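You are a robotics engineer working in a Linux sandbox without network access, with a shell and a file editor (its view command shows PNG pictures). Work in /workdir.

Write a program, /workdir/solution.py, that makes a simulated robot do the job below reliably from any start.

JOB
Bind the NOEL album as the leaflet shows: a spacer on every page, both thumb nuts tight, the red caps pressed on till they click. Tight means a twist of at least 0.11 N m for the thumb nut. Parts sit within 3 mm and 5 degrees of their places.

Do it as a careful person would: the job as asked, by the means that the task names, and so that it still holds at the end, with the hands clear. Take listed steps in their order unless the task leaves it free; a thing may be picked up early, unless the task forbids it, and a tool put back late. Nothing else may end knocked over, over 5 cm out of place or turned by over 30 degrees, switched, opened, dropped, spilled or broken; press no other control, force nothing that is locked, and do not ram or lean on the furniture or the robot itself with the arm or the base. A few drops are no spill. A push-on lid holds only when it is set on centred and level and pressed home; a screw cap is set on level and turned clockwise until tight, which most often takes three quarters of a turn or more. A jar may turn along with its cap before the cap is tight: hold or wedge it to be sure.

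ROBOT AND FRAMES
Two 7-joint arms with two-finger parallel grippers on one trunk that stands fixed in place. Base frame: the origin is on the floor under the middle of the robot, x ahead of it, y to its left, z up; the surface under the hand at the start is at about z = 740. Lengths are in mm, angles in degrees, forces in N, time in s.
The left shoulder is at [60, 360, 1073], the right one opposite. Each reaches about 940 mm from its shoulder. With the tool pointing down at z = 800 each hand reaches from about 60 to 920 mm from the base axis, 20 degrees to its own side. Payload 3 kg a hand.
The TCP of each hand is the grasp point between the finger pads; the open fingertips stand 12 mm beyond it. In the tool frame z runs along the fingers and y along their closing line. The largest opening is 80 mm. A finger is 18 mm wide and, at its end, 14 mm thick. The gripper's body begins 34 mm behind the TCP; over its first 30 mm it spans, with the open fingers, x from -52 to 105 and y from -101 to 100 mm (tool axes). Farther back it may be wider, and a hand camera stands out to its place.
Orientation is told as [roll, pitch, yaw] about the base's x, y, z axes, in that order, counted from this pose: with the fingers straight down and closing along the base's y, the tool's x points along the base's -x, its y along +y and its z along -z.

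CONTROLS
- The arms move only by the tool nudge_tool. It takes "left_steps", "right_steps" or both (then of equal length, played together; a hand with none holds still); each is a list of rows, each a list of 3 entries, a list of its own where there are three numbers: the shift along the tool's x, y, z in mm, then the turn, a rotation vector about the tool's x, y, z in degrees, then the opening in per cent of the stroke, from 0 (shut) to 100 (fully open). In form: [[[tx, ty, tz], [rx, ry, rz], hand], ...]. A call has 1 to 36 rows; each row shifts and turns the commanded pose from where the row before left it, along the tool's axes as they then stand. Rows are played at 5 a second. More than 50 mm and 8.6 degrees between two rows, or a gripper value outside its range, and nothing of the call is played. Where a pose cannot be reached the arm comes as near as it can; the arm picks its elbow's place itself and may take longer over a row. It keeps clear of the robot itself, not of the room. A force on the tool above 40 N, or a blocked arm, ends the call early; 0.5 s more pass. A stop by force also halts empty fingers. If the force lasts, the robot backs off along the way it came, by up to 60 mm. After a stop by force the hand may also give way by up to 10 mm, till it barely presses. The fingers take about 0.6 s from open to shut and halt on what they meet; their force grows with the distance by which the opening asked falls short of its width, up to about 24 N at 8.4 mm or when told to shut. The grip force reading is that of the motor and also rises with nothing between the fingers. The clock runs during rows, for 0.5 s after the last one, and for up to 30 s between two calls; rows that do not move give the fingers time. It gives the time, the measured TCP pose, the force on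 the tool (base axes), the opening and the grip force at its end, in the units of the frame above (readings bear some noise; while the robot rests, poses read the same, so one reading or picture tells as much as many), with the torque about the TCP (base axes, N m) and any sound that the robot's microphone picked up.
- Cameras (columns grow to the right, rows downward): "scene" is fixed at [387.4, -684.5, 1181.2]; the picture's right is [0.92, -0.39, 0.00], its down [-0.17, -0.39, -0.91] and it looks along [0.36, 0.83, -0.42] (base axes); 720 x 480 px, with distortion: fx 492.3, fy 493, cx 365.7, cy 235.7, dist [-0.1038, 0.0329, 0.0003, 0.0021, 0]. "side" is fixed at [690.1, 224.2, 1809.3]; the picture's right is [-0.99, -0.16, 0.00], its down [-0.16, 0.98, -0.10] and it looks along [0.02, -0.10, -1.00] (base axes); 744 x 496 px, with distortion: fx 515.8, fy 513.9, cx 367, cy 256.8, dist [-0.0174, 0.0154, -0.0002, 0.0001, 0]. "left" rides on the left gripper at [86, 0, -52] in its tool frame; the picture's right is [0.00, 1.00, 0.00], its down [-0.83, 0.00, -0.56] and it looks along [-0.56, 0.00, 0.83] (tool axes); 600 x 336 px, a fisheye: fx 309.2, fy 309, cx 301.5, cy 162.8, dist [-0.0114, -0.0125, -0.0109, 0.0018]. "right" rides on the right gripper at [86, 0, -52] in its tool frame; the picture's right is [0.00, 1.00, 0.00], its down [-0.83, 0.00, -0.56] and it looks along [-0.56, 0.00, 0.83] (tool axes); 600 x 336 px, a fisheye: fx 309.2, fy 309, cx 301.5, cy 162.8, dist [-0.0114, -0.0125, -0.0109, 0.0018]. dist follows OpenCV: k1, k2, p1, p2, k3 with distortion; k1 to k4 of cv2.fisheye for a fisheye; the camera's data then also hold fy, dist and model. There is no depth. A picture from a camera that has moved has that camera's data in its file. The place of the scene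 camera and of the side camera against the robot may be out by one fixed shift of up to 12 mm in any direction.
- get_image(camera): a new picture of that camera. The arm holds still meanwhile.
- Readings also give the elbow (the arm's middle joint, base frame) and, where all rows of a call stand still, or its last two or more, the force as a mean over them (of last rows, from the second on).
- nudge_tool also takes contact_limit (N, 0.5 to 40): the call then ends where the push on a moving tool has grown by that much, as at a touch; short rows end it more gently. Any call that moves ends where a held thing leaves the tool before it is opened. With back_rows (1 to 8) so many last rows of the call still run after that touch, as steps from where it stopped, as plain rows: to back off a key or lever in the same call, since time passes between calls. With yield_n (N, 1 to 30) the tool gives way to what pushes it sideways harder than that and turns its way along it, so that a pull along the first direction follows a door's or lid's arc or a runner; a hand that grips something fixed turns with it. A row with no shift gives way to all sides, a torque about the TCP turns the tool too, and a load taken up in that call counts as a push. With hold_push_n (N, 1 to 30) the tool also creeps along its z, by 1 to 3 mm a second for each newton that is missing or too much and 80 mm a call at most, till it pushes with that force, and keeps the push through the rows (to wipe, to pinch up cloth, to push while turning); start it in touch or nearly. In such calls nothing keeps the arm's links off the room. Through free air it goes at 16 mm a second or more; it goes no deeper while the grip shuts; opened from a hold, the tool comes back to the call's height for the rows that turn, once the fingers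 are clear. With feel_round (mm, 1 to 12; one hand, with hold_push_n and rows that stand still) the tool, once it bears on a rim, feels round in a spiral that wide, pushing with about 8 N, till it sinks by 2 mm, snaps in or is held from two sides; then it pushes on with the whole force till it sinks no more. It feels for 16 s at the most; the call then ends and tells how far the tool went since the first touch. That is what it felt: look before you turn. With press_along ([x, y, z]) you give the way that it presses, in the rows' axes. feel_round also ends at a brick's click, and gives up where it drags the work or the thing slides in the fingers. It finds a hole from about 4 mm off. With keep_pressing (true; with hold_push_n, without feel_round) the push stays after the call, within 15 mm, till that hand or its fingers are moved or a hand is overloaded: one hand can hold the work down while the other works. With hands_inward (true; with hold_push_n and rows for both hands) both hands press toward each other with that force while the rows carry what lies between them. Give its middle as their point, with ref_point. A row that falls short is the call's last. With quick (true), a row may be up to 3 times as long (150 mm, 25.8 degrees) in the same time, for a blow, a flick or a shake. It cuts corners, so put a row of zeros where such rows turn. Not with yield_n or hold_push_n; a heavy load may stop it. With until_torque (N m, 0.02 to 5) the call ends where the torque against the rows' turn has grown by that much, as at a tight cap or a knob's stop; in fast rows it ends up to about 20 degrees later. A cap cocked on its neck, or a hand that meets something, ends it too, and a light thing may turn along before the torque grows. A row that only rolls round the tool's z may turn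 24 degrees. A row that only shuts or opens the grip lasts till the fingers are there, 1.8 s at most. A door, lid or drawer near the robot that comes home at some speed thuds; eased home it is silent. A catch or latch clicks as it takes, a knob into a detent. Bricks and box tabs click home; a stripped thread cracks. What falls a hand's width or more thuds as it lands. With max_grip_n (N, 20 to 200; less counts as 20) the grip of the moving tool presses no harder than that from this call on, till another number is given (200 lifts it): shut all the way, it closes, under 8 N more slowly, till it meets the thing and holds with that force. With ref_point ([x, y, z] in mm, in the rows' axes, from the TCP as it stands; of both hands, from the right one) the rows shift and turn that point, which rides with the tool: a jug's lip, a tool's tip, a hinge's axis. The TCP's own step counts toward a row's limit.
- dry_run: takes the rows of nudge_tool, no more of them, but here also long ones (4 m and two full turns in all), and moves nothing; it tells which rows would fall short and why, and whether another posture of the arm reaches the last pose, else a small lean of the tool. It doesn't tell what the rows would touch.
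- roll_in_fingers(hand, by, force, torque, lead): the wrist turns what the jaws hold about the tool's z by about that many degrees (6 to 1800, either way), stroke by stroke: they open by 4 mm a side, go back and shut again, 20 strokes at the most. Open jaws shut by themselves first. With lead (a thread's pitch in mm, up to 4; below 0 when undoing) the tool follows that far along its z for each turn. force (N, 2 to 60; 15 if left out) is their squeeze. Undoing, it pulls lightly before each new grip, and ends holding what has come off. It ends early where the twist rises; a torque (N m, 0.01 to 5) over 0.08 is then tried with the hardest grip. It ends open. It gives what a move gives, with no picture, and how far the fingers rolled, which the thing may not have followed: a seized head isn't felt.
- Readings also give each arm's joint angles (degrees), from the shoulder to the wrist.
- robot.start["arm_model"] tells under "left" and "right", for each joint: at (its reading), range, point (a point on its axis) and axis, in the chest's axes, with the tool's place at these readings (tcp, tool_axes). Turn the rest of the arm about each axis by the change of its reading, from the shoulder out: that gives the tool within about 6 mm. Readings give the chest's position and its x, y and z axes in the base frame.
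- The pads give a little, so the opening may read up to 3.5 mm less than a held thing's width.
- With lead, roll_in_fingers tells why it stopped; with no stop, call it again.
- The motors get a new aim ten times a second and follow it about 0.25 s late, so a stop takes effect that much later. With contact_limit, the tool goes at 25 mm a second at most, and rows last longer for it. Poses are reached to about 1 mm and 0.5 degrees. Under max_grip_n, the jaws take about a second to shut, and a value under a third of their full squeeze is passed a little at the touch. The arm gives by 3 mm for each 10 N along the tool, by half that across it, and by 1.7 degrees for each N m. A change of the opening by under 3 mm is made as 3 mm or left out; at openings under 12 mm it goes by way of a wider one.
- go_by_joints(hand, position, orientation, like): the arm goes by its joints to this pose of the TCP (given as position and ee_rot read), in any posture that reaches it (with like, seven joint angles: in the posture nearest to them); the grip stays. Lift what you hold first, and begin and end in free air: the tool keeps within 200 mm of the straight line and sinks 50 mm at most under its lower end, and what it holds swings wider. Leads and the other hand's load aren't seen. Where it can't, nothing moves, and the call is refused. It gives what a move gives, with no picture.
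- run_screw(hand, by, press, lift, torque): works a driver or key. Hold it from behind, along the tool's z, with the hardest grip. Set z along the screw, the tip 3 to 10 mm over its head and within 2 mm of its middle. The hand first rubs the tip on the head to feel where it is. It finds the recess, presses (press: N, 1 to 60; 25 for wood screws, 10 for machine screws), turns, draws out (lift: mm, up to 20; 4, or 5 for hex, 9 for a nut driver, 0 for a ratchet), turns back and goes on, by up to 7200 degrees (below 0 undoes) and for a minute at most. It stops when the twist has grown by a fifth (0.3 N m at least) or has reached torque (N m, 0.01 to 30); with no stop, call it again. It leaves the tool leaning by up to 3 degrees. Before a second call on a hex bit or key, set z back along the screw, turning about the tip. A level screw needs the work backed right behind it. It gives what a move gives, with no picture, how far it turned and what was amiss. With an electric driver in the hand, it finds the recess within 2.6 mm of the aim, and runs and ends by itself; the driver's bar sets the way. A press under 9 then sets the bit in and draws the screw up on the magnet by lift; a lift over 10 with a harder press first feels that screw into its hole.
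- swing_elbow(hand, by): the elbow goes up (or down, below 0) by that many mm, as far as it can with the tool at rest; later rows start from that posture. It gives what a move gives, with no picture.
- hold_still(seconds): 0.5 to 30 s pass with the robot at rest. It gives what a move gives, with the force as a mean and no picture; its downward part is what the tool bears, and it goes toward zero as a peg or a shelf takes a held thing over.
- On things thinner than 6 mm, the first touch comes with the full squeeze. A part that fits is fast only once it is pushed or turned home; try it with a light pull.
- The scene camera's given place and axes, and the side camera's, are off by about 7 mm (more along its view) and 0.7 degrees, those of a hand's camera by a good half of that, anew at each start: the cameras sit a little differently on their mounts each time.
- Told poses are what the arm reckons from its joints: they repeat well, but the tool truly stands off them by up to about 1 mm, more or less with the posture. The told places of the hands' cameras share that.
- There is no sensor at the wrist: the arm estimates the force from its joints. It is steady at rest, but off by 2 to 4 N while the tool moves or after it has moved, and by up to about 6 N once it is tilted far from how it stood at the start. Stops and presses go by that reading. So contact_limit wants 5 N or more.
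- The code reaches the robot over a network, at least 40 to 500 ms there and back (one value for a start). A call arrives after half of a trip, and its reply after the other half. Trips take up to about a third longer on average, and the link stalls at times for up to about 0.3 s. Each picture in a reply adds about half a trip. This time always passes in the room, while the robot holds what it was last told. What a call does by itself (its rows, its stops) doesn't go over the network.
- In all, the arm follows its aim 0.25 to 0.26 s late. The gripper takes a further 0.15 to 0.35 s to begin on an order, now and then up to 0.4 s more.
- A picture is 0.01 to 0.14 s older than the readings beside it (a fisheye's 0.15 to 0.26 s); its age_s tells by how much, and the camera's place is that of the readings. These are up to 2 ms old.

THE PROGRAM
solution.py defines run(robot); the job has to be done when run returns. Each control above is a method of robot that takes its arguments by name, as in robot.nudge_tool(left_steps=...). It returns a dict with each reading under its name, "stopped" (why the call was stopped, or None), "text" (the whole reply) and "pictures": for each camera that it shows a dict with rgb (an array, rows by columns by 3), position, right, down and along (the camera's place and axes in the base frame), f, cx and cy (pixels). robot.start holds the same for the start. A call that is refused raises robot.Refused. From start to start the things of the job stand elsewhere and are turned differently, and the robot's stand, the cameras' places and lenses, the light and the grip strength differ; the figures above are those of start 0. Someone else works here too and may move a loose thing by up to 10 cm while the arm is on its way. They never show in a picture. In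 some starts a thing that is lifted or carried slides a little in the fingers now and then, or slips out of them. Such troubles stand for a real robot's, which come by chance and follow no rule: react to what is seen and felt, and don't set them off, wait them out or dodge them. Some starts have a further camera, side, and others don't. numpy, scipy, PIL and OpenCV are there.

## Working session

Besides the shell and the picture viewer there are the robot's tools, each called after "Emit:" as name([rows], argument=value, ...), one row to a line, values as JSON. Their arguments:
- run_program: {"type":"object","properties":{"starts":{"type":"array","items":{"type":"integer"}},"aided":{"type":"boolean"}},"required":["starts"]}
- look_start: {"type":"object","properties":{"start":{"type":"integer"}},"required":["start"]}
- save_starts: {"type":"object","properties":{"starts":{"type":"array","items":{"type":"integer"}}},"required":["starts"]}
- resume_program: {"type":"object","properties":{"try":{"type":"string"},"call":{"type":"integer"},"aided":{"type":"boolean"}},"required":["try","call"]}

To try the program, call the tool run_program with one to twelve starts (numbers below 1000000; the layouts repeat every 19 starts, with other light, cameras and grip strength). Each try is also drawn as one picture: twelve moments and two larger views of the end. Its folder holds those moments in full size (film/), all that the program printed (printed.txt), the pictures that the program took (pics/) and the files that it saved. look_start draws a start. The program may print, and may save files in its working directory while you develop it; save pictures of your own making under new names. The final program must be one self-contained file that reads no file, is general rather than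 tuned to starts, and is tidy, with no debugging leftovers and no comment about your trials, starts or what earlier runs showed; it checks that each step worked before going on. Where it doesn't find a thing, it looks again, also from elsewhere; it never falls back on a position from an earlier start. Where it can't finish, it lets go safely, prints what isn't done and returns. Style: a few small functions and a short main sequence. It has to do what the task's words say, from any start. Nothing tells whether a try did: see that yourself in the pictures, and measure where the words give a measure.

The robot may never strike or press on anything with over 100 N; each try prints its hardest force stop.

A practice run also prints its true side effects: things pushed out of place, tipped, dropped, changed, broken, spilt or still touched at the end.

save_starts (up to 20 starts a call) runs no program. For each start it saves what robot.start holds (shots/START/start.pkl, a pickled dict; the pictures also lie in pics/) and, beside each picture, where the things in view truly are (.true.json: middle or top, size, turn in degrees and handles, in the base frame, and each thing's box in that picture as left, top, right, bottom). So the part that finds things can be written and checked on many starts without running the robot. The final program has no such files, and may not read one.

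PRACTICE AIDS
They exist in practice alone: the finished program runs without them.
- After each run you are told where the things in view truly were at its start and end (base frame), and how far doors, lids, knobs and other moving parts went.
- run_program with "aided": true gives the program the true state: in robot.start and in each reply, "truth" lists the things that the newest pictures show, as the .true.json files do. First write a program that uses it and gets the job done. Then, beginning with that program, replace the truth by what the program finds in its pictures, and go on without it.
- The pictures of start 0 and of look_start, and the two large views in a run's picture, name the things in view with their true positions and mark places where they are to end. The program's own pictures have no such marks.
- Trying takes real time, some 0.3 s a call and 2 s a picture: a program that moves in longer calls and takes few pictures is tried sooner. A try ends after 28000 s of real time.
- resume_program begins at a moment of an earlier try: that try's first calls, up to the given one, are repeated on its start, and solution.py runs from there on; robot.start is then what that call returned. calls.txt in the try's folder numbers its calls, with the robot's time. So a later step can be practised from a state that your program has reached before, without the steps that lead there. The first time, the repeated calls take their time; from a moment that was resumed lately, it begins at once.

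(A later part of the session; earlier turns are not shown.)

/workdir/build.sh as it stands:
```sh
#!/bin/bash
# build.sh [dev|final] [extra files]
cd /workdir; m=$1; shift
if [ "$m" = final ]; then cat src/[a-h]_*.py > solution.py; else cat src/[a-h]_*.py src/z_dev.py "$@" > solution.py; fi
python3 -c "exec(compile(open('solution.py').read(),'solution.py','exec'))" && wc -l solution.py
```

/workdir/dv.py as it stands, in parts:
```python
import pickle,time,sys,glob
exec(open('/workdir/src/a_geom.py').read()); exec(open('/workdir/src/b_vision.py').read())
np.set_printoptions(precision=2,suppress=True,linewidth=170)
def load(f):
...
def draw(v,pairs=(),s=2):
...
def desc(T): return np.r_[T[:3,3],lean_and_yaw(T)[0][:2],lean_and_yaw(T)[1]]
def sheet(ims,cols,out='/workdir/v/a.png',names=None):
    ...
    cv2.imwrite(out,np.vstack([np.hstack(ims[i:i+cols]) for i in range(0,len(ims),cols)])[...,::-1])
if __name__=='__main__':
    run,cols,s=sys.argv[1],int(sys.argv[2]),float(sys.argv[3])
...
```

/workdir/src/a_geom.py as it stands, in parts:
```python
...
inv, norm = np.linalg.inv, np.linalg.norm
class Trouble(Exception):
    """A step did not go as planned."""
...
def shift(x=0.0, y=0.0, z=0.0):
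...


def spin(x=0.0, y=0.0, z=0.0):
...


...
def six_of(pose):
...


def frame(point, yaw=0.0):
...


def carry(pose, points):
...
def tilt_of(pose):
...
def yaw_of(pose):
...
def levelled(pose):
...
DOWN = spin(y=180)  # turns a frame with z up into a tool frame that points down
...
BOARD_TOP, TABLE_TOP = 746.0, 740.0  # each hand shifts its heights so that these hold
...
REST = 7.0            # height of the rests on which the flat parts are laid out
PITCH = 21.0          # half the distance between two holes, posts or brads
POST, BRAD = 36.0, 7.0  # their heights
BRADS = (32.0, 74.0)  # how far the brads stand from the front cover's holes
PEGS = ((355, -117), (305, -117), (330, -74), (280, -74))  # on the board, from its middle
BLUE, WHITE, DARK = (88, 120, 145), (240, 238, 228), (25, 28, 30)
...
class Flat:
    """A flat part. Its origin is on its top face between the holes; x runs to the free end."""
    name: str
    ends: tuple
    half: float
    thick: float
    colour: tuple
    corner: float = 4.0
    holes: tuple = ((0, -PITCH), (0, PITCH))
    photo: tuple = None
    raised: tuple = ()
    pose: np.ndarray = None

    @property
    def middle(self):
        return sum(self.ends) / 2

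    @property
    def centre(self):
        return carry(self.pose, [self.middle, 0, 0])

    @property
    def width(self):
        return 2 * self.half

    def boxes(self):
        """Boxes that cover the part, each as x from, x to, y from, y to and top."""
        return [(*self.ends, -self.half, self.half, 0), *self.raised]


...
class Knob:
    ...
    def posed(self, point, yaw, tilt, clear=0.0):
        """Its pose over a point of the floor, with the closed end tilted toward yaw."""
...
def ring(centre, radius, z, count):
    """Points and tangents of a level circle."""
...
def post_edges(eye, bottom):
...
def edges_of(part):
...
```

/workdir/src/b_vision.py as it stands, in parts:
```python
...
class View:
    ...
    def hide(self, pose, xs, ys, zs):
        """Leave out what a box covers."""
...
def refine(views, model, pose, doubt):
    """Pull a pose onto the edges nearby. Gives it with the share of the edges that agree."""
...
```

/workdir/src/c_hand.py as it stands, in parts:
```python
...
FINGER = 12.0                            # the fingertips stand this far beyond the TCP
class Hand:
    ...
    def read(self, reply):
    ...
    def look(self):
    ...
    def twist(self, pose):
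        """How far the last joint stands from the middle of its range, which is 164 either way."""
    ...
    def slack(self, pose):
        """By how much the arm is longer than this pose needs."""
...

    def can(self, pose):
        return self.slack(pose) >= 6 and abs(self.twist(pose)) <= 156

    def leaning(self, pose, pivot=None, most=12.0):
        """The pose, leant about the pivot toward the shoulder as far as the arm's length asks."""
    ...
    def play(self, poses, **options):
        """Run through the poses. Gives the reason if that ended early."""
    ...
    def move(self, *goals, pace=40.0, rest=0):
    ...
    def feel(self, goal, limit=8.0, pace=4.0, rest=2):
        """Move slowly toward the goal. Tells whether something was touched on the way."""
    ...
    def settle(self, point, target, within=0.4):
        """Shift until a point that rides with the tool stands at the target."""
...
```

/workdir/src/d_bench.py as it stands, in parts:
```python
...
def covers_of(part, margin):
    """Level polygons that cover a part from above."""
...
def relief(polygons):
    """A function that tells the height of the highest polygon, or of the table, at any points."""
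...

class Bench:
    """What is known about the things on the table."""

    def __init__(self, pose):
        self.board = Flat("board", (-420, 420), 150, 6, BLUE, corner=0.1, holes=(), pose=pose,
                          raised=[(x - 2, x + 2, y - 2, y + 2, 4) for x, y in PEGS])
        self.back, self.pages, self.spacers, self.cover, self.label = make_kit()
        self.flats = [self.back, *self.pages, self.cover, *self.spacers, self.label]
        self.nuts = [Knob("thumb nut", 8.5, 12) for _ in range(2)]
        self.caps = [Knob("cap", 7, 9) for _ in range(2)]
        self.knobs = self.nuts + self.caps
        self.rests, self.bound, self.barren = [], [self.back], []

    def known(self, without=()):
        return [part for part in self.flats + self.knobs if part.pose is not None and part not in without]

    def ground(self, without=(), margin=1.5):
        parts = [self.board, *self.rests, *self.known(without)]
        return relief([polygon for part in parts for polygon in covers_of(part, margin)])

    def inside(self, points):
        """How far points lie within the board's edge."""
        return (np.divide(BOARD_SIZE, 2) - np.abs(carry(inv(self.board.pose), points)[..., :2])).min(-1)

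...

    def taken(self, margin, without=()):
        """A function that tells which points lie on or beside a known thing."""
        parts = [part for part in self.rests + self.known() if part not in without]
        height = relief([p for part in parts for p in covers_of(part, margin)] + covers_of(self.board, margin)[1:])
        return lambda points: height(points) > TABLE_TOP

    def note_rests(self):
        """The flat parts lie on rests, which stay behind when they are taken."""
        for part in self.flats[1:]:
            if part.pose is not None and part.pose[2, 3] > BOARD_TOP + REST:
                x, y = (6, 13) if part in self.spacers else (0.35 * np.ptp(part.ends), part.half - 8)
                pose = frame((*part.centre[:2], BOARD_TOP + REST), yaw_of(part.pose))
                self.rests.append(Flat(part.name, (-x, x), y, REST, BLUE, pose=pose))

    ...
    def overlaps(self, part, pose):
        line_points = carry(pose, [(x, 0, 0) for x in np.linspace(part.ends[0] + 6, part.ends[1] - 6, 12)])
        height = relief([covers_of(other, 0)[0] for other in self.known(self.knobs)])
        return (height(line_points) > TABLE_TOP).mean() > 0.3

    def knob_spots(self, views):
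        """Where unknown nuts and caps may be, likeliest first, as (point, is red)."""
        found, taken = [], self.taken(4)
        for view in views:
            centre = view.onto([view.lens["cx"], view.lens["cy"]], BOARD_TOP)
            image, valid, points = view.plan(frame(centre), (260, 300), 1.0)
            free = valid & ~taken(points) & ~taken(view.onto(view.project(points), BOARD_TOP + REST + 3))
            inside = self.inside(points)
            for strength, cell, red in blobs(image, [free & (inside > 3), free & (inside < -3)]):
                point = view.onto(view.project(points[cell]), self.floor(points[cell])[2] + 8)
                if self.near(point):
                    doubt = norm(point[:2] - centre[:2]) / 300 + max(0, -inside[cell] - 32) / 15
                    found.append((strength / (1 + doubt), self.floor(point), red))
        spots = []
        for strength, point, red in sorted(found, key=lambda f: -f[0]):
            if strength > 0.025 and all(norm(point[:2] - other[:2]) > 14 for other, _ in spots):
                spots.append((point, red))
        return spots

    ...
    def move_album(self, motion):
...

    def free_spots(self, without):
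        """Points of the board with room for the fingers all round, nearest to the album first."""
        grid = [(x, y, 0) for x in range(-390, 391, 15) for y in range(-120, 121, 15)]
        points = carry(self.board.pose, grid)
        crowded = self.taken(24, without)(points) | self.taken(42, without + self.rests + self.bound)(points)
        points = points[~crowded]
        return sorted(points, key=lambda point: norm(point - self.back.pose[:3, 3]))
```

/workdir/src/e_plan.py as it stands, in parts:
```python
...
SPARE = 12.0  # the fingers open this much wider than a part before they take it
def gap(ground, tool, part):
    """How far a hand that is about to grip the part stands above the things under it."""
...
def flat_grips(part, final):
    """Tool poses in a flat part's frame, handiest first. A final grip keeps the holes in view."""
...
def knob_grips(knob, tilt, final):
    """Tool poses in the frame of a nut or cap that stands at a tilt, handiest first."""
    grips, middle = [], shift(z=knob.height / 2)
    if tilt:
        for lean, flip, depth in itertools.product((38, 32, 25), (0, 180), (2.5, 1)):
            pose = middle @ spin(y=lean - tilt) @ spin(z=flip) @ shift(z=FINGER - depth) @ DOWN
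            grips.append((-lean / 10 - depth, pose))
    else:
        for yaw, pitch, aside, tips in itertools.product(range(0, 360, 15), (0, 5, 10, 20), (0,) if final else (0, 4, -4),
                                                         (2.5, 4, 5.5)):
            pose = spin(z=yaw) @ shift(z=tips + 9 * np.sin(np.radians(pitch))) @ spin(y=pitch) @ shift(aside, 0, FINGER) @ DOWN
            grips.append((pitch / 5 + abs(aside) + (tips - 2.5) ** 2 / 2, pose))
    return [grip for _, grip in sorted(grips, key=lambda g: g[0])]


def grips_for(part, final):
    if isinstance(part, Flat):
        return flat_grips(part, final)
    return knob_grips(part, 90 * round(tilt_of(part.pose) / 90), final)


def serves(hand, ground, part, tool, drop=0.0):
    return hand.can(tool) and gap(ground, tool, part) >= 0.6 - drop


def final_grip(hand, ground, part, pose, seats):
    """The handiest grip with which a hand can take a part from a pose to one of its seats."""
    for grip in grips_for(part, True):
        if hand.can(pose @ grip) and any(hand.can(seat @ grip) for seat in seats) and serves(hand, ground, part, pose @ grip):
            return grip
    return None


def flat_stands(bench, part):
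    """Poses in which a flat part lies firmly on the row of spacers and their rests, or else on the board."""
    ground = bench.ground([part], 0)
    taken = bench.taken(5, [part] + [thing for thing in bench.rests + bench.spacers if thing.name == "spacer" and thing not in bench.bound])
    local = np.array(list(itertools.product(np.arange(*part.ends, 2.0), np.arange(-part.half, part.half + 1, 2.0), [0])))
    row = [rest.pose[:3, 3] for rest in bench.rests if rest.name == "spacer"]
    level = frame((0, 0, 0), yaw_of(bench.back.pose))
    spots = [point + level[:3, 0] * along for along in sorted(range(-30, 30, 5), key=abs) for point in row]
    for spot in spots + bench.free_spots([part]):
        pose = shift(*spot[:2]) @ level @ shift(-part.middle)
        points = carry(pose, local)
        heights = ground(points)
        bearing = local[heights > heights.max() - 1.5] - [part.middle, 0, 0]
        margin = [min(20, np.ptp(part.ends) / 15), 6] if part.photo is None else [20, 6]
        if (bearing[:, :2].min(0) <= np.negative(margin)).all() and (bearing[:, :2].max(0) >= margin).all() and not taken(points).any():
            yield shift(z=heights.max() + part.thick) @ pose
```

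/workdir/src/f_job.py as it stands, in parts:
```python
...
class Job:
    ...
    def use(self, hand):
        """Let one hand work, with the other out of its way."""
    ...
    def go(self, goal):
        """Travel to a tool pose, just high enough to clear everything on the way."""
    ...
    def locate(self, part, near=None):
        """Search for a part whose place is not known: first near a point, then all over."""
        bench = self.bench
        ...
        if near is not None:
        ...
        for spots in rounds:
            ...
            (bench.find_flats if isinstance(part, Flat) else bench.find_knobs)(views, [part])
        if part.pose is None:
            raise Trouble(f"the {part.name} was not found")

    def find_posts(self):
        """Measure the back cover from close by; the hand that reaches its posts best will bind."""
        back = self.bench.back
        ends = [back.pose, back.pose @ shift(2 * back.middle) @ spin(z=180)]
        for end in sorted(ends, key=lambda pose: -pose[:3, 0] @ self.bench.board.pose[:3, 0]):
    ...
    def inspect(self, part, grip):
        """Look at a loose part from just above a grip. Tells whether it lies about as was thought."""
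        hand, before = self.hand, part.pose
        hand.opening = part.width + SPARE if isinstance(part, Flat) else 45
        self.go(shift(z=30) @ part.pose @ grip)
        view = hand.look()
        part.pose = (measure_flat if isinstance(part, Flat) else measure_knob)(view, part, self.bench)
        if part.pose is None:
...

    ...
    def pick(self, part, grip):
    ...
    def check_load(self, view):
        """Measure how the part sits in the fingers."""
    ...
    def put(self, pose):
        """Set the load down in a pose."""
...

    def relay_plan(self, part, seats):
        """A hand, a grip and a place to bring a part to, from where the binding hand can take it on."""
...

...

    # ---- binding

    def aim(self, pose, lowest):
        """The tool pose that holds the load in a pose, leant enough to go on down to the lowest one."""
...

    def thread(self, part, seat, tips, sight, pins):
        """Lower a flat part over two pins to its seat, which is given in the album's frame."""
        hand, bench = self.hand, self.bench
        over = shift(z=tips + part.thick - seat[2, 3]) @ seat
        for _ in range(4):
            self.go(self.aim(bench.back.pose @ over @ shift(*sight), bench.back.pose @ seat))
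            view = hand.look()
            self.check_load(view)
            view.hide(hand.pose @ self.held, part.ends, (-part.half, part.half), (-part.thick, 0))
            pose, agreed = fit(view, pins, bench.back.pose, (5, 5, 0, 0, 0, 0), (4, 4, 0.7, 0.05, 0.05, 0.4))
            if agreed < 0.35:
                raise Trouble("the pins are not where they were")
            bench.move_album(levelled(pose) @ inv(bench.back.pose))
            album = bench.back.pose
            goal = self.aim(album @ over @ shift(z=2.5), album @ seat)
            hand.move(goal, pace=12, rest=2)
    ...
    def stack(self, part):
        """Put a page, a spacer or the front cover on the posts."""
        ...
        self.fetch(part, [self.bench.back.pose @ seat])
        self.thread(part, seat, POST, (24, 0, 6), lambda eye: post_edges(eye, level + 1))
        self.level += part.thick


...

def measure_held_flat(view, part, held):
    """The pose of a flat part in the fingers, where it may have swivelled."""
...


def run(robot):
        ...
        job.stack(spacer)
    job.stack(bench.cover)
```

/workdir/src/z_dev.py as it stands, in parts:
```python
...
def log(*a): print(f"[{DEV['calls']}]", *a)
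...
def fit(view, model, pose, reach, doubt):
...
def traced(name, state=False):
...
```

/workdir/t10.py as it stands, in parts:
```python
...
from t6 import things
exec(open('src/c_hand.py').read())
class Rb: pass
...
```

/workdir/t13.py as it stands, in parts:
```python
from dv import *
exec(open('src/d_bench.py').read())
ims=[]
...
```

```bash
cd /workdir; python3 - <<'E'
s=open('src/d_bench.py').read()
a=s.index('    def taken(');b=s.index('    def note_rests')
s=s[:a]+s[b:]
s=s.replace('''class Bench:''','''def zone(parts, margin):
    """A function that tells which points lie on or beside any of the parts."""
    height = relief([polygon for part in parts for polygon in covers_of(part, margin)])
    return lambda points: height(points) > TABLE_TOP


class Bench:''')
s=s.replace('''        self.board = Flat("board", (-420, 420), 150, 6, BLUE, corner=0.1, holes=(), pose=pose,
                          raised=[(x - 2, x + 2, y - 2, y + 2, 4) for x, y in PEGS])
''','''        self.board = Flat("board", (-420, 420), 150, 6, BLUE, corner=0.1, holes=(), pose=pose)
''')
s=s.replace('''        return [part for part in self.flats + self.knobs if part.pose is not None and part not in without]
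''','''        return [part for part in self.flats + self.knobs + self.rests if part.pose is not None and part not in without]
''')
s=s.replace('parts = [self.board, *self.rests, *self.known(without)]','parts = [self.board, *self.known(without)]')
s=s.replace('''        """The flat parts lie on rests, which stay behind when they are taken."""
''','''        """The board has pegs, and rests that stay behind when the flat parts are taken."""
        self.rests = [Flat("peg", (-2, 2), 2, 4, BLUE, pose=self.board.pose @ shift(x, y, 4)) for x, y in PEGS]
''')
s=s.replace('''self.rests.append(Flat(part.name, (-x, x), y, REST, BLUE, pose=pose))''','''self.rests.append(Flat("rest", (-x, x), y, REST, BLUE, pose=pose))
                self.row += self.rests[-1:] * (part in self.spacers)''')
s=s.replace('self.rests, self.bound, self.barren = [], [self.back], []','self.rests, self.row, self.bound, self.barren = [], [], [self.back], []')
s=s.replace('''        height = relief([covers_of(other, 0)[0] for other in self.known(self.knobs)])
        return (height(line_points) > TABLE_TOP).mean() > 0.3
''','''        return zone(self.known(self.knobs + self.rests), 0)(line_points).mean() > 0.3
''')
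s=s.replace('found, taken = [], self.taken(4)','found, taken = [], zone(self.known(), 3)')
a=s.index('    def free_spots')
s=s[:a]+'''    def busy(self, without):
        """A function that tells which points the fingers or a flat part may yet need."""
        loose = [part for part in self.flats if part.pose is not None and part not in self.bound + without]
        beside, lane = zone(loose, 34), zone(self.row, 56 if set(loose) & set(self.pages) else 0)
        return lambda points: beside(points) | lane(points)

    def free_spots(self, part):
        """Points of the board with room for the fingers all round, nearest to the album first."""
        points = carry(self.board.pose, [(x, y, 0) for x in range(-390, 391, 15) for y in range(-120, 121, 15)])
        points = points[~zone(self.known([part]), 26)(points) & ~self.busy([part])(points)]
        return sorted(points, key=lambda point: norm(point - self.back.centre))
'''
s=s.replace('''    def inside(self, points):''','''    def inside(self, points):''')
open('src/d_bench.py','w').write(s)

s=open('src/e_plan.py').read()
s=s.replace('''def grips_for(part, final):
    if isinstance(part, Flat):
        return flat_grips(part, final)
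    return knob_grips(part, 90 * round(tilt_of(part.pose) / 90), final)
''','''def grips_for(part, pose, final):
    if isinstance(part, Flat):
        return flat_grips(part, final)
    tilt = 90 * round(tilt_of(pose) / 90)
    return [] if tilt and final else knob_grips(part, tilt, final)
''')
s=s.replace('for grip in grips_for(part, True):','for grip in grips_for(part, pose, True):')
s=s.replace('''def serves(hand, ground, part, tool, drop=0.0):
    return hand.can(tool) and gap(ground, tool, part) >= 0.6 - drop''','''def serves(hand, ground, part, tool):
    return hand.can(tool) and gap(ground, tool, part) >= 0.6''')
s=s.replace('''    taken = bench.taken(5, [part] + [thing for thing in bench.rests + bench.spacers if thing.name == "spacer" and thing not in bench.bound])
''','''    taken = zone(bench.known([part] + bench.row + [spacer for spacer in bench.spacers if spacer not in bench.bound]), 5)
''')
s=s.replace('''    row = [rest.pose[:3, 3] for rest in bench.rests if rest.name == "spacer"]
''','')
s=s.replace('''    spots = [point + level[:3, 0] * along for along in sorted(range(-30, 30, 5), key=abs) for point in row]
    for spot in spots + bench.free_spots([part]):''','''    spots = [rest.centre + level[:3, 0] * along for along in sorted(range(-30, 30, 5), key=abs) for rest in bench.row]
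    for spot in spots + bench.free_spots(part):''')
s=s.replace('''            yield shift(z=heights.max() + part.thick) @ pose
''','''            pose = shift(z=heights.max() + part.thick) @ pose
            yield pose, [pose]


def knob_stands(bench, knob):
    """Free places for a nut or cap: how it will stand there, and the poses in which it may be let go.

    One that lies or stands on its head is let go leaning, so that it tips over by a quarter turn in all."""
    tilt = 90 * round(tilt_of(knob.pose) / 90)
    yaws = yaw_of(knob.pose @ spin(y=-tilt)) + np.array(sorted(range(-180, 180, 15), key=abs))
    for spot in bench.free_spots(knob):
        yield knob.posed(spot, yaws[0], max(0, tilt - 90)), [knob.posed(spot, yaw, max(0, tilt - 62)) for yaw in yaws]


def relay_plan(bench, hands, binder, part, seats):
    """A hand, its grip, the pose to let go in and the pose that the part then takes.

    From there the binding hand can take the part to one of its seats; with no seats, any free place will do."""
    ground, holders = bench.ground([part]), []
    for hand in hands:
        grips = (grip for grip in grips_for(part, part.pose, False) if serves(hand, ground, part, part.pose @ grip))
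        holders += [(hand, grip) for grip in itertools.islice(grips, 40)]
    stands = (flat_stands if isinstance(part, Flat) else knob_stands)(bench, part)
    for stand, releases in itertools.islice(stands, 250 if holders else 0):
        reaching = [(hand, grip) for hand, grip in holders if hand.slack(stand @ DOWN) > -30]
        if reaching and (not seats or final_grip(binder, ground, part, stand, seats) is not None):
            for (hand, grip), release in itertools.product(reaching, releases):
                if serves(hand, ground, part, release @ grip):
                    return hand, grip, release, stand
    return None
''')
open('src/e_plan.py','w').write(s)

s=open('src/f_job.py').read()
a=s.index('    def relay_plan(');b=s.index('    # ---- binding')
s=s[:a]+'''    def relay(self, part, seats):
        """Bring a part to a better place, if there is a way to. It stays if it is not where it was thought."""
        hands = sorted(self.hands, key=lambda hand: -hand.slack(shift(*part.centre) @ DOWN))
        plan = relay_plan(self.bench, hands, self.binder, part, seats)
        if plan:
            hand, grip, release, stand = plan
            self.use(hand)
            if self.inspect(part, grip):
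                self.pick(part, grip)
                self.put(release)
                part.pose = stand
        return plan is not None

    def make_room(self, part):
        """Move the nut or cap that is most in the way of a part, or else the part itself."""
        bench = self.bench
        busy = bench.busy([])
        knobs = [knob for knob in bench.known(bench.flats + bench.rests + bench.bound)
                 if busy(knob.centre) or norm(knob.centre - part.centre) < 45]
        if not any(self.relay(knob, []) for knob in sorted(knobs, key=lambda knob: norm(knob.centre - part.centre))):
            raise Trouble(f"there is no way to take the {part.name}")

    def fetch(self, part, seats):
        """Get a part into the binding hand, held so that it can go to one of its seats."""
        for _ in range(12):
            self.locate(part)
            if isinstance(part, Flat) and part.middle == 0 and part.pose[:3, 0] @ seats[0][:3, 0] < 0:
                part.pose = part.pose @ spin(z=180)
            grip = final_grip(self.binder, self.bench.ground([part]), part, part.pose, seats)
            if grip is not None:
                self.use(self.binder)
                if self.inspect(part, grip):
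                    return self.pick(part, grip)
            elif not self.relay(part, seats):
                self.make_room(part)
        raise Trouble(f"the {part.name} could not be fetched")

'''+s[b:]
s=s.replace('''        self.go(shift(z=30) @ part.pose @ grip)
        view = hand.look()
''','''        lying = isinstance(part, Knob) and abs(part.pose[2, 2]) < 0.5
        self.go(end_on(hand, part) if lying else hand.leaning(shift(z=30) @ part.pose @ grip))
        view = hand.look()
''')
s=s.replace('''        if part.pose is None:
            self.locate(part, before[:3, 3])
            return False
        change = six_of(inv(before) @ part.pose)
        return norm(change[:3]) < 7 and norm(change[3:]) < 5
''','''        if part.pose is None:
            self.bench.barren.append(before[:3, 3])
            self.locate(part, before[:3, 3])
            return False
        change = six_of(inv(before) @ part.pose)
        return norm(change[:3]) < 7 and norm(change[3:]) < 8 and serves(hand, self.bench.ground([part]), part, part.pose @ grip, 1)
''')
s=s.replace('''        hand.opening = part.width + SPARE
        hand.move(shift(z=14) @ goal, pace=15, rest=1)
''','''        hand.opening = part.width + SPARE
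        hand.move(shift(z=15) @ goal, pace=15, rest=1)
''')
s=s.replace('''def measure_held_flat(''','''def end_on(hand, knob):
    """A tool pose from which the camera looks at one end of a lying nut or cap, if it can at the mouth."""
    toward = yaw_of(knob.pose @ spin(y=-90))
    poses = [frame(knob.centre + [0, 0, 38], toward + turn) @ DOWN for turn in (0, 25, -25, 180)]
    return hand.leaning(next(pose for pose in poses if abs(hand.twist(pose)) <= 156))


def hole_doubt(view, knob, pose):
    """How far the end that faces the camera disagrees with the pose: only the mouth has a dark hole."""
    eye = view.eye(pose)
    image, _, _ = view.plan(pose @ shift(z=knob.height * (eye[2] > 0)), (5, 5), 0.25)
    radius = norm(np.indices(image.shape[:2]) - 20, axis=0) / 4
    grey = image.sum(2)
    dark = np.clip((0.9 - np.percentile(grey[radius < 2.5], 20) / np.median(grey[radius > 3.8])) / 0.35, 0, 1)
    return abs(dark - (eye[2] < 0)) * min(1.0, 2 * abs(eye[2]) / norm(eye))


def measure_knob(view, knob, bench):
    """The pose of a nut or cap in a close picture, or None if it is not about where it was."""
    model, centre, results = edges_of(knob), knob.centre, []
    floors = {bench.floor(centre + offset)[2] for offset in ring((0, 0), 14, 0, 8)[:, :3]}
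    yaw = yaw_of(knob.pose @ spin(y=-90 * round(tilt_of(knob.pose) / 90)))
    for tilt, turns in ((0, [0]), (180, [0]), (90, range(0, 360, 20))):
        reach, doubt = ((0, 12, 12, 0, 0, 0), (0.7, 8, 8, 10, 0.1, 0.1)) if tilt == 90 else ((12, 12, 0, 0, 0, 0), (8, 8, 0.7, 0.1, 0.1, 0.1))
        for floor, turn in itertools.product(floors, turns):
            pose, agreed = fit(view, model, knob.posed((*centre[:2], floor), yaw + turn, tilt), reach, doubt)
            inside = bench.inside(carry(pose, [0, 0, knob.height / 2]))
            if inside > -2 if floor == BOARD_TOP else inside < -3.5:
                results.append((agreed - 0.3 * hole_doubt(view, knob, pose), pose))
        if any(score > 0.6 for score, _ in results):
            break
    score, pose = max(results, key=lambda result: result[0], default=(0, None))
    return pose if score > 0.4 else None


def measure_held_flat(''')
open('src/f_job.py','w').write(s)
s=open('src/e_plan.py').read()
s=s.replace('''def serves(hand, ground, part, tool):
    return hand.can(tool) and gap(ground, tool, part) >= 0.6''','''def serves(hand, ground, part, tool, leeway=0.0):
    return hand.can(tool, leeway) and gap(ground, tool, part) >= 0.6 - leeway''')
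open('src/e_plan.py','w').write(s)
s=open('src/c_hand.py').read()
s=s.replace('''    def can(self, pose):
        return self.slack(pose) >= 6 and abs(self.twist(pose)) <= 156''','''    def can(self, pose, leeway=0.0):
        return self.slack(pose) >= 6 - 2 * leeway and abs(self.twist(pose)) <= 156 + 4 * leeway''')
open('src/c_hand.py','w').write(s)
E
cat > lib.py <<'E'
import pickle,time,glob,sys
for f in sorted(glob.glob('/workdir/src/[a-h]_*.py')): exec(open(f).read())
_src=open('/workdir/dv.py').read()
exec(_src[_src.index('np.set_print'):_src.index("if __name__")])
class Rb: start=pickle.load(open('/workdir/shots/0/start.pkl','rb'))
def nominal(y0):
    job=Job(Rb); b=job.bench=Bench(frame((750,y0,746),-90)); job.binder=job.hand=job.hands[0]
    b.back.pose=frame((810,y0+104,748),-90)
    for p,(x,v) in zip(b.pages+[b.cover],[(840,285),(840,-275),(750,270),(750,-260),(655,250)]): p.pose=frame((x,y0+v,756),-90)@shift(-p.middle)
    for p,v in zip(b.spacers,(90,30,-30,-90)): p.pose=frame((680,y0+v,757),-90)
    b.label.pose=frame((655,y0-205,755),-90); b.note_rests(); return job,b
E
cat > t12.py <<'E'
from lib import *
ims=[];names=[]
for s in (1,3,5,9,11,12):
    job,b=nominal({3:135,5:-15}.get(s,35))
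    tr=pickle.load(open(f'runs/008_start{s}/truth.pkl','rb'))
    for n,t in enumerate(tr[:4]):
        v=load(f'runs/008_start{s}/00{n+5}_*'); k=b.nuts[0] if 'nut' in t['name'] else b.caps[0]
        c=np.array(t['centre'],float); k.pose=frame(b.floor(c+[8,-4,0])); t0=time.time()
        T=measure_knob(v,k,b)
        if T is None: print(s,t['name'],None); continue
        k.pose=T
        print(s,t['name'],t['tilt'],t['yaw'],k.centre-c,round(tilt_of(T)),round(yaw_of(T@spin(y=-90))) if tilt_of(T)>20 else '',round(refine([v],edges_of(k),T,[.1]*6)[1],2),round(hole_doubt(v,k,T),2),round(time.time()-t0,2))
        if tilt_of(T)>20: ims.append(draw(v,[(edges_of(k),T)],5)[195*5:275*5,260*5:340*5])
sheet(ims,4,'v/b.png')
job,b=nominal(35)
for k,p in zip(b.knobs,[b.nuts[0].posed((586,-380,740),-10,90),frame((733,-56,746)),frame((593,-280,740)),frame((817,-112,746))]): k.pose=p
for k in b.knobs:
  for seats in ([],[frame((831,139,779),y) for y in range(0,360,15)]):
    t0=time.time(); p=relay_plan(b,job.hands[::-1],job.binder,k,seats); print(k.name,p and (p[0].name,desc(k.pose@p[1]@DOWN),desc(p[2]@p[1]@DOWN)),round(time.time()-t0,1))
E
python3 t12.py
```

```text
1 thumb nut 0 52.0 [ 14.87 -17.3    2.49] 90 -91 0.54 0.0 1.16
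1 brad cap 0 67.0 [-0.82  0.92  0.19] 0  0.6 0.0 2.22
1 thumb nut 0 -164.0 [-0.45  1.7   0.07] 0  0.68 0.0 0.09
1 brad cap 0 -147.0 [-0.37  1.79  0.34] 0  0.73 0.0 0.14
3 thumb nut 0 -167.0 [ 0.41 -0.37 -0.05] 0  0.74 0.0 0.09
3 brad cap 0 0.0 [ 0.24 -0.22  0.26] 0  0.68 0.0 0.09
3 thumb nut 0 19.0 [ 0.64 -0.3  -0.  ] 0  0.74 0.0 0.09
3 brad cap 0 -29.0 [-0.26 -0.5   0.16] 0  0.65 0.0 0.08
5 thumb nut 0 -147.0 [ 0.37 -0.13  0.03] 0  0.83 0.0 0.09
5 brad cap 0 127.0 [-0.13  0.11  0.31] 0  0.75 0.0 0.08
5 thumb nut 0 36.0 [ 0.21 -0.18  0.09] 0  0.74 0.0 0.09
5 brad cap 0 145.0 [-0.12  0.11  0.26] 0  0.72 0.0 0.09
9 thumb nut 0 -151.0 [ 0.78  1.19 -0.11] 0  0.74 0.0 0.09
9 brad cap 0 -135.0 [0.43 1.17 0.32] 0  0.75 0.0 0.09
9 thumb nut 0 131.0 [ 1.37  0.83 -0.28] 0  0.73 0.0 0.09
9 brad cap 0 134.0 [1.15 1.24 0.39] 0  0.78 0.0 0.09
11 thumb nut 0 75.0 [ 0.78  0.52 -0.06] 0  0.76 0.0 0.09
11 brad cap 0 112.0 [0.04 0.97 0.28] 0  0.72 0.0 0.08
11 thumb nut 90 -75.0 [0.66 0.56 0.72] 90 -166 0.63 0.0 2.28
11 brad cap 0 77.0 [0.2  0.96 0.21] 0  0.73 0.0 0.09
12 thumb nut 0 -13.0 [ 1.15  0.55 -0.21] 0  0.73 0.0 0.09
12 brad cap 0 63.0 [0.33 0.24 0.31] 0  0.75 0.0 0.09
12 thumb nut 0 -172.0 [ 1.05  0.34 -0.01] 0  0.74 0.0 0.09
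12 brad cap 0 54.0 [ 0.92 -0.05  0.18] 0  0.6 0.0 0.09
thumb nut ('right', array([ 591.76, -381.02,  755.99,    6.6 ,   37.42,  -10.  ]), array([746.19,  35.67, 763.97,  -4.17, -23.64, -10.  ])) 0.0
thumb nut ('right', array([ 591.76, -381.02,  755.99,    6.6 ,   37.42,  -10.  ]), array([746.19,  35.67, 763.97,  -4.17, -23.64, -10.  ])) 0.0
thumb nut ('right', array([734.05, -56.  , 761.24,   0.  ,   5.  ,   0.  ]), array([ 749.26,   34.26,  761.24,    3.54,   -3.54, -135.  ])) 0.0
thumb nut ('right', array([734.05, -56.  , 761.24,   0.  ,   5.  ,   0.  ]), array([ 749.26,   34.26,  761.24,    3.54,   -3.54, -135.  ])) 0.0
cap ('right', array([ 590.92, -280.  ,  757.38,   -0.  ,  -10.  ,  180.  ]), array([747.92,  35.  , 763.38,  -0.  , -10.  , 180.  ])) 0.1
cap ('right', array([ 590.92, -280.  ,  757.38,   -0.  ,  -10.  ,  180.  ]), array([747.92,  35.  , 763.38,  -0.  , -10.  , 180.  ])) 0.1
cap ('right', array([ 816.48, -111.09,  761.24,   -4.33,   -2.5 ,  120.  ]), array([749.26,  35.74, 761.24,  -3.54,  -3.54, 135.  ])) 0.0
cap ('right', array([ 816.48, -111.09,  761.24,   -4.33,   -2.5 ,  120.  ]), array([749.26,  35.74, 761.24,  -3.54,  -3.54, 135.  ])) 0.0
```

```bash
cd /workdir; python3 - <<'E'
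s=open('src/d_bench.py').read()
s=s.replace('''        loose = [part for part in self.flats if part.pose is not None and part not in self.bound + without]
        beside, lane = zone(loose, 34), zone(self.row, 56 if set(loose) & set(self.pages) else 0)''','''        loose = [part for part in self.flats if part.pose is not None and part not in self.bound + without]
        beside, lane = zone(loose + [self.back], 34), zone(self.row, 56 if set(loose) & set(self.pages) else 0)''')
s=s.replace('''nearest to the album first."""''','''those in easy reach of both hands first."""''')
s=s.replace('key=lambda point: norm(point - self.back.centre))','key=lambda point: point[0] + 0.7 * abs(point[1]))')
open('src/d_bench.py','w').write(s)
s=open('src/e_plan.py').read()
s=s.replace('''        for yaw, pitch, aside, tips in itertools.product(range(0, 360, 15), (0, 5, 10, 20), (0,) if final else (0, 4, -4),
                                                         (2.5, 4, 5.5)):
            pose = spin(z=yaw) @ shift(z=tips + 9 * np.sin(np.radians(pitch))) @ spin(y=pitch) @ shift(aside, 0, FINGER) @ DOWN
            grips.append((pitch / 5 + abs(aside) + (tips - 2.5) ** 2 / 2, pose))
''','''        for yaw, pitch, aside, tips in itertools.product(range(0, 360, 15), (0, 4, 8, 12, 20), (0,) if final else (0, 4, -4, 6, -6),
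                                                         (2.5, 3.5, 5.5, 7)):
            if tips <= knob.height - 5:
                pose = spin(z=yaw) @ shift(z=tips) @ spin(y=pitch) @ shift(aside, 0, FINGER) @ DOWN
                grips.append((pitch / 5 + abs(aside) + (tips - 2.5) ** 2 / 2, pose))
''')
open('src/e_plan.py','w').write(s)
E
cat > t12.py <<'E'
from lib import *
job,b=nominal(35)
v=load('runs/008_start1/005_*'); k=b.nuts[0]; k.pose=frame((695,-351,746)); T=measure_knob(v,k,b)
v.rgb*=(0.6+0.4*v.clear[...,None])
sheet([draw(v,[(edges_of(k),T)],2)],1,'v/b.png')
for k,p in zip(b.knobs,[b.nuts[0].posed((586,-380,740),-166,90),frame((733,-56,746)),frame((593,-280,740)),frame((817,-112,746))]): k.pose=p
for k in b.knobs:
  for seats in ([],[frame((831,139,779),y) for y in range(0,360,15)]):
    t0=time.time(); p=relay_plan(b,job.hands[::-1],job.binder,k,seats); print(k.name,p and (p[0].name,desc(k.pose@p[1]@DOWN),desc(p[2]@p[1]@DOWN)),round(time.time()-t0,1))
E
python3 t12.py
```

```text
thumb nut ('right', array([ 580.32, -381.41,  755.99,    9.19,  -36.87, -166.  ]), array([631.87, 196.62, 763.97,  20.99,  11.64, 119.  ])) 0.0
thumb nut ('right', array([ 580.32, -381.41,  755.99,    9.19,  -36.87, -166.  ]), array([631.87, 196.62, 763.97,  20.99,  11.64, 119.  ])) 0.0
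thumb nut ('right', array([733.84, -56.  , 760.47,   0.  ,   4.  ,   0.  ]), array([ 629.58,  199.28,  760.47,    3.46,   -2.  , -120.  ])) 0.1
thumb nut ('right', array([733.84, -56.  , 760.47,   0.  ,   4.  ,   0.  ]), array([ 629.58,  199.28,  760.47,    3.46,   -2.  , -120.  ])) 0.0
cap ('right', array([ 589.85, -280.  ,  754.75,    0.  ,    4.  ,    0.  ]), array([ 631.58,  202.73,  760.75,    3.46,   -2.  , -120.  ])) 0.1
cap ('right', array([ 589.85, -280.  ,  754.75,    0.  ,    4.  ,    0.  ]), array([ 631.58,  202.73,  760.75,    3.46,   -2.  , -120.  ])) 0.1
cap ('right', array([ 817.  , -112.84,  760.47,    4.  ,   -0.  ,  -90.  ]), array([ 629.58,  199.28,  760.47,    3.46,   -2.  , -120.  ])) 0.1
cap ('right', array([ 817.  , -112.84,  760.47,    4.  ,   -0.  ,  -90.  ]), array([ 629.58,  199.28,  760.47,    3.46,   -2.  , -120.  ])) 0.1
```

View /workdir/v/b.png

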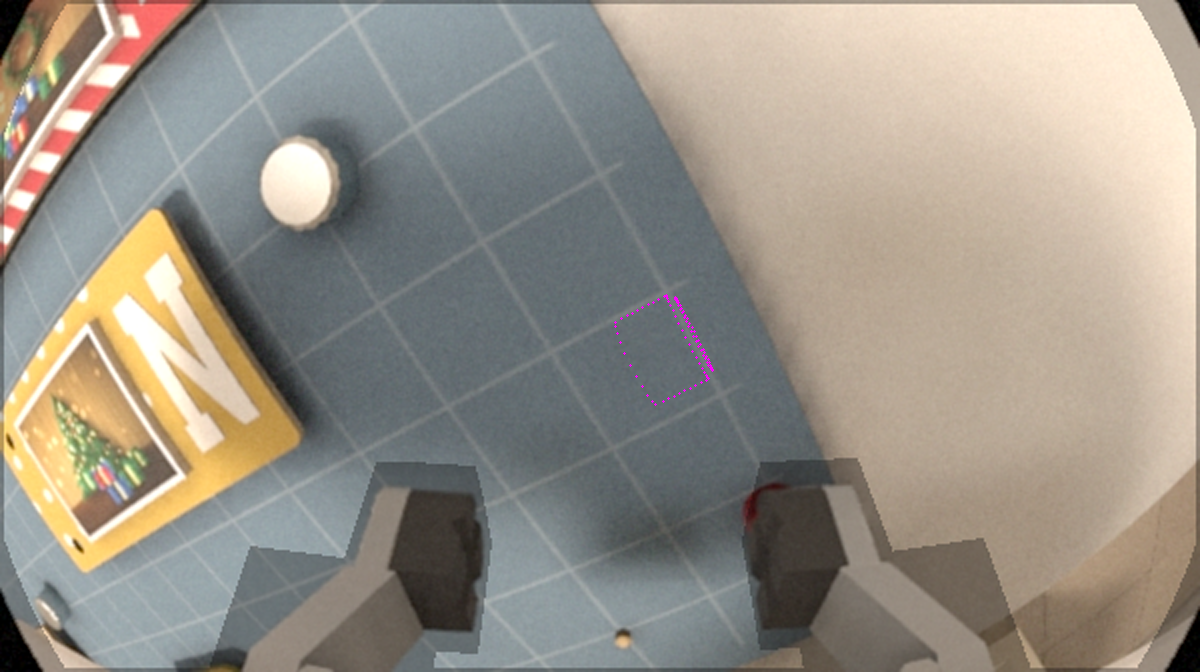

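```bash
cd /workdir; python3 - <<'E'
s=open('src/f_job.py').read()
s=s.replace('''    model, centre, results = edges_of(knob), knob.centre, []
''','''    model, centre, results = edges_of(knob), knob.centre, []
    spots = [point for point, red in bench.knob_spots([view], [knob]) if red == (knob in bench.caps)]
''')
s=s.replace('''            inside = bench.inside(carry(pose, [0, 0, knob.height / 2]))
            if inside > -2 if floor == BOARD_TOP else inside < -3.5:
                results.append((agreed - 0.3 * hole_doubt(view, knob, pose), pose))
''','''            middle = carry(pose, [0, 0, knob.height / 2])
            if bench.inside(middle) > -2 if floor == BOARD_TOP else bench.inside(middle) < -3.5:
                unseen = all(norm(middle[:2] - spot[:2]) > 14 for spot in spots)
                results.append((agreed - 0.3 * hole_doubt(view, knob, pose) - unseen * (0.3 if tilt else 0.15), pose))
''')
s=s.replace('''    def thread(self, part, seat, tips, sight, pins):
        """Lower a flat part over two pins to its seat, which is given in the album's frame."""
        hand, bench = self.hand, self.bench
        over = shift(z=tips + part.thick - seat[2, 3]) @ seat
        for _ in range(4):
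            self.go(self.aim(bench.back.pose @ over @ shift(*sight), bench.back.pose @ seat))
            view = hand.look()
            self.check_load(view)
            view.hide(hand.pose @ self.held, part.ends, (-part.half, part.half), (-part.thick, 0))
            pose, agreed = fit(view, pins, bench.back.pose, (5, 5, 0, 0, 0, 0), (4, 4, 0.7, 0.05, 0.05, 0.4))
            if agreed < 0.35:
                raise Trouble("the pins are not where they were")
            bench.move_album(levelled(pose) @ inv(bench.back.pose))
            album = bench.back.pose
''','''    def sight(self, base, model):
        """Measure the load and a part of the album in one picture."""
        view, bench = self.hand.look(), self.bench
        self.check_load(view)
        for part in [self.load] + [part for part in bench.bound if isinstance(part, Knob)]:
            view.hide(self.hand.pose @ self.held if part is self.load else part.pose, *part.extent)
        pose, agreed = fit(view, model, base.pose, (5, 5, 0, 0, 0, 0), (4, 4, 0.7, 0.05, 0.05, 0.4))
        if agreed < 0.35:
            raise Trouble("the album is not where it was")
        bench.move_album(levelled(pose) @ inv(base.pose))
        return view

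    def thread(self, part, base, model, seat, tips, sight):
        """Lower a flat part over two pins of the base. The seat and the pins' tips are in the base's frame."""
        hand, bench = self.hand, self.bench
        over = shift(z=tips + part.thick - seat[2, 3]) @ seat
        for _ in range(4):
            self.go(self.aim(base.pose @ over @ shift(*sight), base.pose @ seat))
            self.sight(base, model)
            album = base.pose
''')
s=s.replace('''        self.thread(part, seat, POST, (24, 0, 6), lambda eye: post_edges(eye, level + 1))
        self.level += part.thick
''','''        self.thread(part, self.bench.back, lambda eye: post_edges(eye, level + 1), seat, POST, (24, 0, 6))
        self.level += part.thick

    def label(self):
        """Put the label on the front cover's brads."""
        label, cover = self.bench.label, self.bench.cover
        seat = shift(np.mean(BRADS), 0, label.thick)
        self.fetch(label, [cover.pose @ seat])
        self.thread(label, cover, edges_of(cover), seat, BRAD, (30, 0, 25))

    def hover(self, knob, spot, tip):
        """Bring a nut or cap over the pin at a spot of the front cover. Gives its seat."""
        hand, cover = self.binder, self.bench.cover
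        self.fetch(knob, [cover.pose @ frame(spot, yaw) for yaw in range(0, 360, 15)])
        ground = self.bench.ground([knob])
        seats = [frame(spot, yaw) for yaw in range(0, 360, 5)]

        def ease(seat):
            tool = cover.pose @ seat @ inv(self.held)
            return min(hand.slack(tool), 9) - abs(hand.twist(tool)) / 100 - 50 * (abs(hand.twist(tool)) > 150) + 5 * min(gap(ground, tool, knob), 0)

        seat = max(seats, key=ease)
        over = shift(z=tip - spot[2]) @ seat
        away = -(cover.pose @ seat @ inv(self.held))[:3, 0] * [1, 1, 0]
        self.go(self.aim(shift(*22 * away) @ cover.pose @ over @ shift(z=12), cover.pose @ seat))
        self.sight(cover, edges_of(cover))
        goal = self.aim(cover.pose @ over @ shift(z=2.5), cover.pose @ seat)
        hand.move(goal, pace=12, rest=2)
        hand.settle(self.held[:3, 3], (goal @ self.held)[:3, 3])
        return cover.pose @ seat
''')
s=s.replace('''    job.stack(bench.cover)
''','''    job.stack(bench.cover)
    for nut, y in zip(bench.nuts, (-PITCH, PITCH)):
        job.screw(nut, (0, y, 0))
    job.label()
    for cap, x in zip(bench.caps, BRADS):
        job.press(cap, (x, 0, bench.label.thick))
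''')
open('src/f_job.py','w').write(s)
s=open('src/d_bench.py').read()
s=s.replace('def knob_spots(self, views):','def knob_spots(self, views, without=()):').replace('found, taken = [], zone(self.known(), 3)','found, taken = [], zone(self.known(without), 3)')
open('src/d_bench.py','w').write(s)
s=open('src/a_geom.py').read()
s=s.replace('''    def boxes(self):''','''    @property
    def extent(self):
        return self.ends, (-self.half, self.half), (-self.thick, 0)

    def boxes(self):''')
s=s.replace('''    @property
    def upright(self):''','''    @property
    def extent(self):
        return (-self.radius, self.radius), (-self.radius, self.radius), (0, self.height)

    @property
    def upright(self):''')
open('src/a_geom.py','w').write(s)
E
cat > src/x1.py <<'E'
def where(job,seat,tag):
    h=job.hand; r=h.reply
    log(' ',tag,six_of(inv(frame(seat[:3,3]))@h.pose@job.held)[:3],'F',h.force,'M',r[h.name+'_moment'],'w',h.width,'tilt %.1f twist %.0f'%(tilt_of(h.pose@DOWN),h.twist(h.pose)))
def screw(job,nut,spot):
    seat=job.hover(nut,spot,POST-job.level); h=job.hand; where(job,seat,'over'); h.look()
    h.feel(shift(z=-8)@h.pose,5,pace=1.5); where(job,seat,'down'); h.look()
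    for k in range(3):
        r=job.robot.roll_in_fingers(hand=h.name,by=540,force=15,torque=0.15,lead=0.8); h.read(r); h.opening=h.width
        log(r['text'][:420].replace('\n',' | ')); where(job,seat,'rolled'); h.look()
        if k==0: log({a:b for a,b in r.items() if a not in('text','pictures') and not a.startswith(('left','right','chest'))})
        if 'twist' in r['text'] or 'tight' in r['text']: break
    job.release(30); nut.pose=seat; job.bench.bound.append(nut)
    fit(h.look(),edges_of(nut),seat,(2,2,4,0,0,0),(.5,.5,3,1,1,.1))
def press(job,cap,spot):
    seat=job.hover(cap,spot,BRAD); h=job.hand; where(job,seat,'over'); h.look()
    h.feel(shift(z=-8)@h.pose,5,pace=1.5); where(job,seat,'down'); h.look()
    for f in (8,16,28):
        h.play([h.pose]*8,hold_push_n=f); where(job,seat,f'push {f}')
        if f==8: log(h.reply['text'][:300].replace('\n',' | '))
    h.look()
    job.release(30); cap.pose=seat; job.bench.bound.append(cap)
    fit(h.look(),edges_of(cap),seat,(2,2,4,0,0,0),(.5,.5,3,1,1,.1))
Job.screw,Job.press=screw,press
traced('screw',True); traced('press',True)
E
./build.sh dev src/x1.py; python3 - <<'E'
exec(open('/workdir/lib.py').read())
job,b=nominal(35)
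for s,n,k,c in((1,5,0,(695,-351,746)),(11,7,0,(590,-378,740)),(11,5,0,(585,-309,740)),(1,6,2,(591,-279,740)),(12,8,2,(579,-391,740))):
    k=b.knobs[k]; k.pose=frame(c); T=measure_knob(load(f'runs/008_start{s}/00{n}_*'),k,b); print(None if T is None else desc(T)); k.pose=None
E
```

```text
1385 solution.py
None
[ 592.49 -378.01  748.73   21.39  -87.42 -166.25]
[ 578.78 -308.49  739.94    0.     -0.      0.  ]
[ 592.17 -279.06  739.68   -0.     -0.      0.  ]
[ 574.9  -392.05  739.69   -0.     -0.      0.  ]
```

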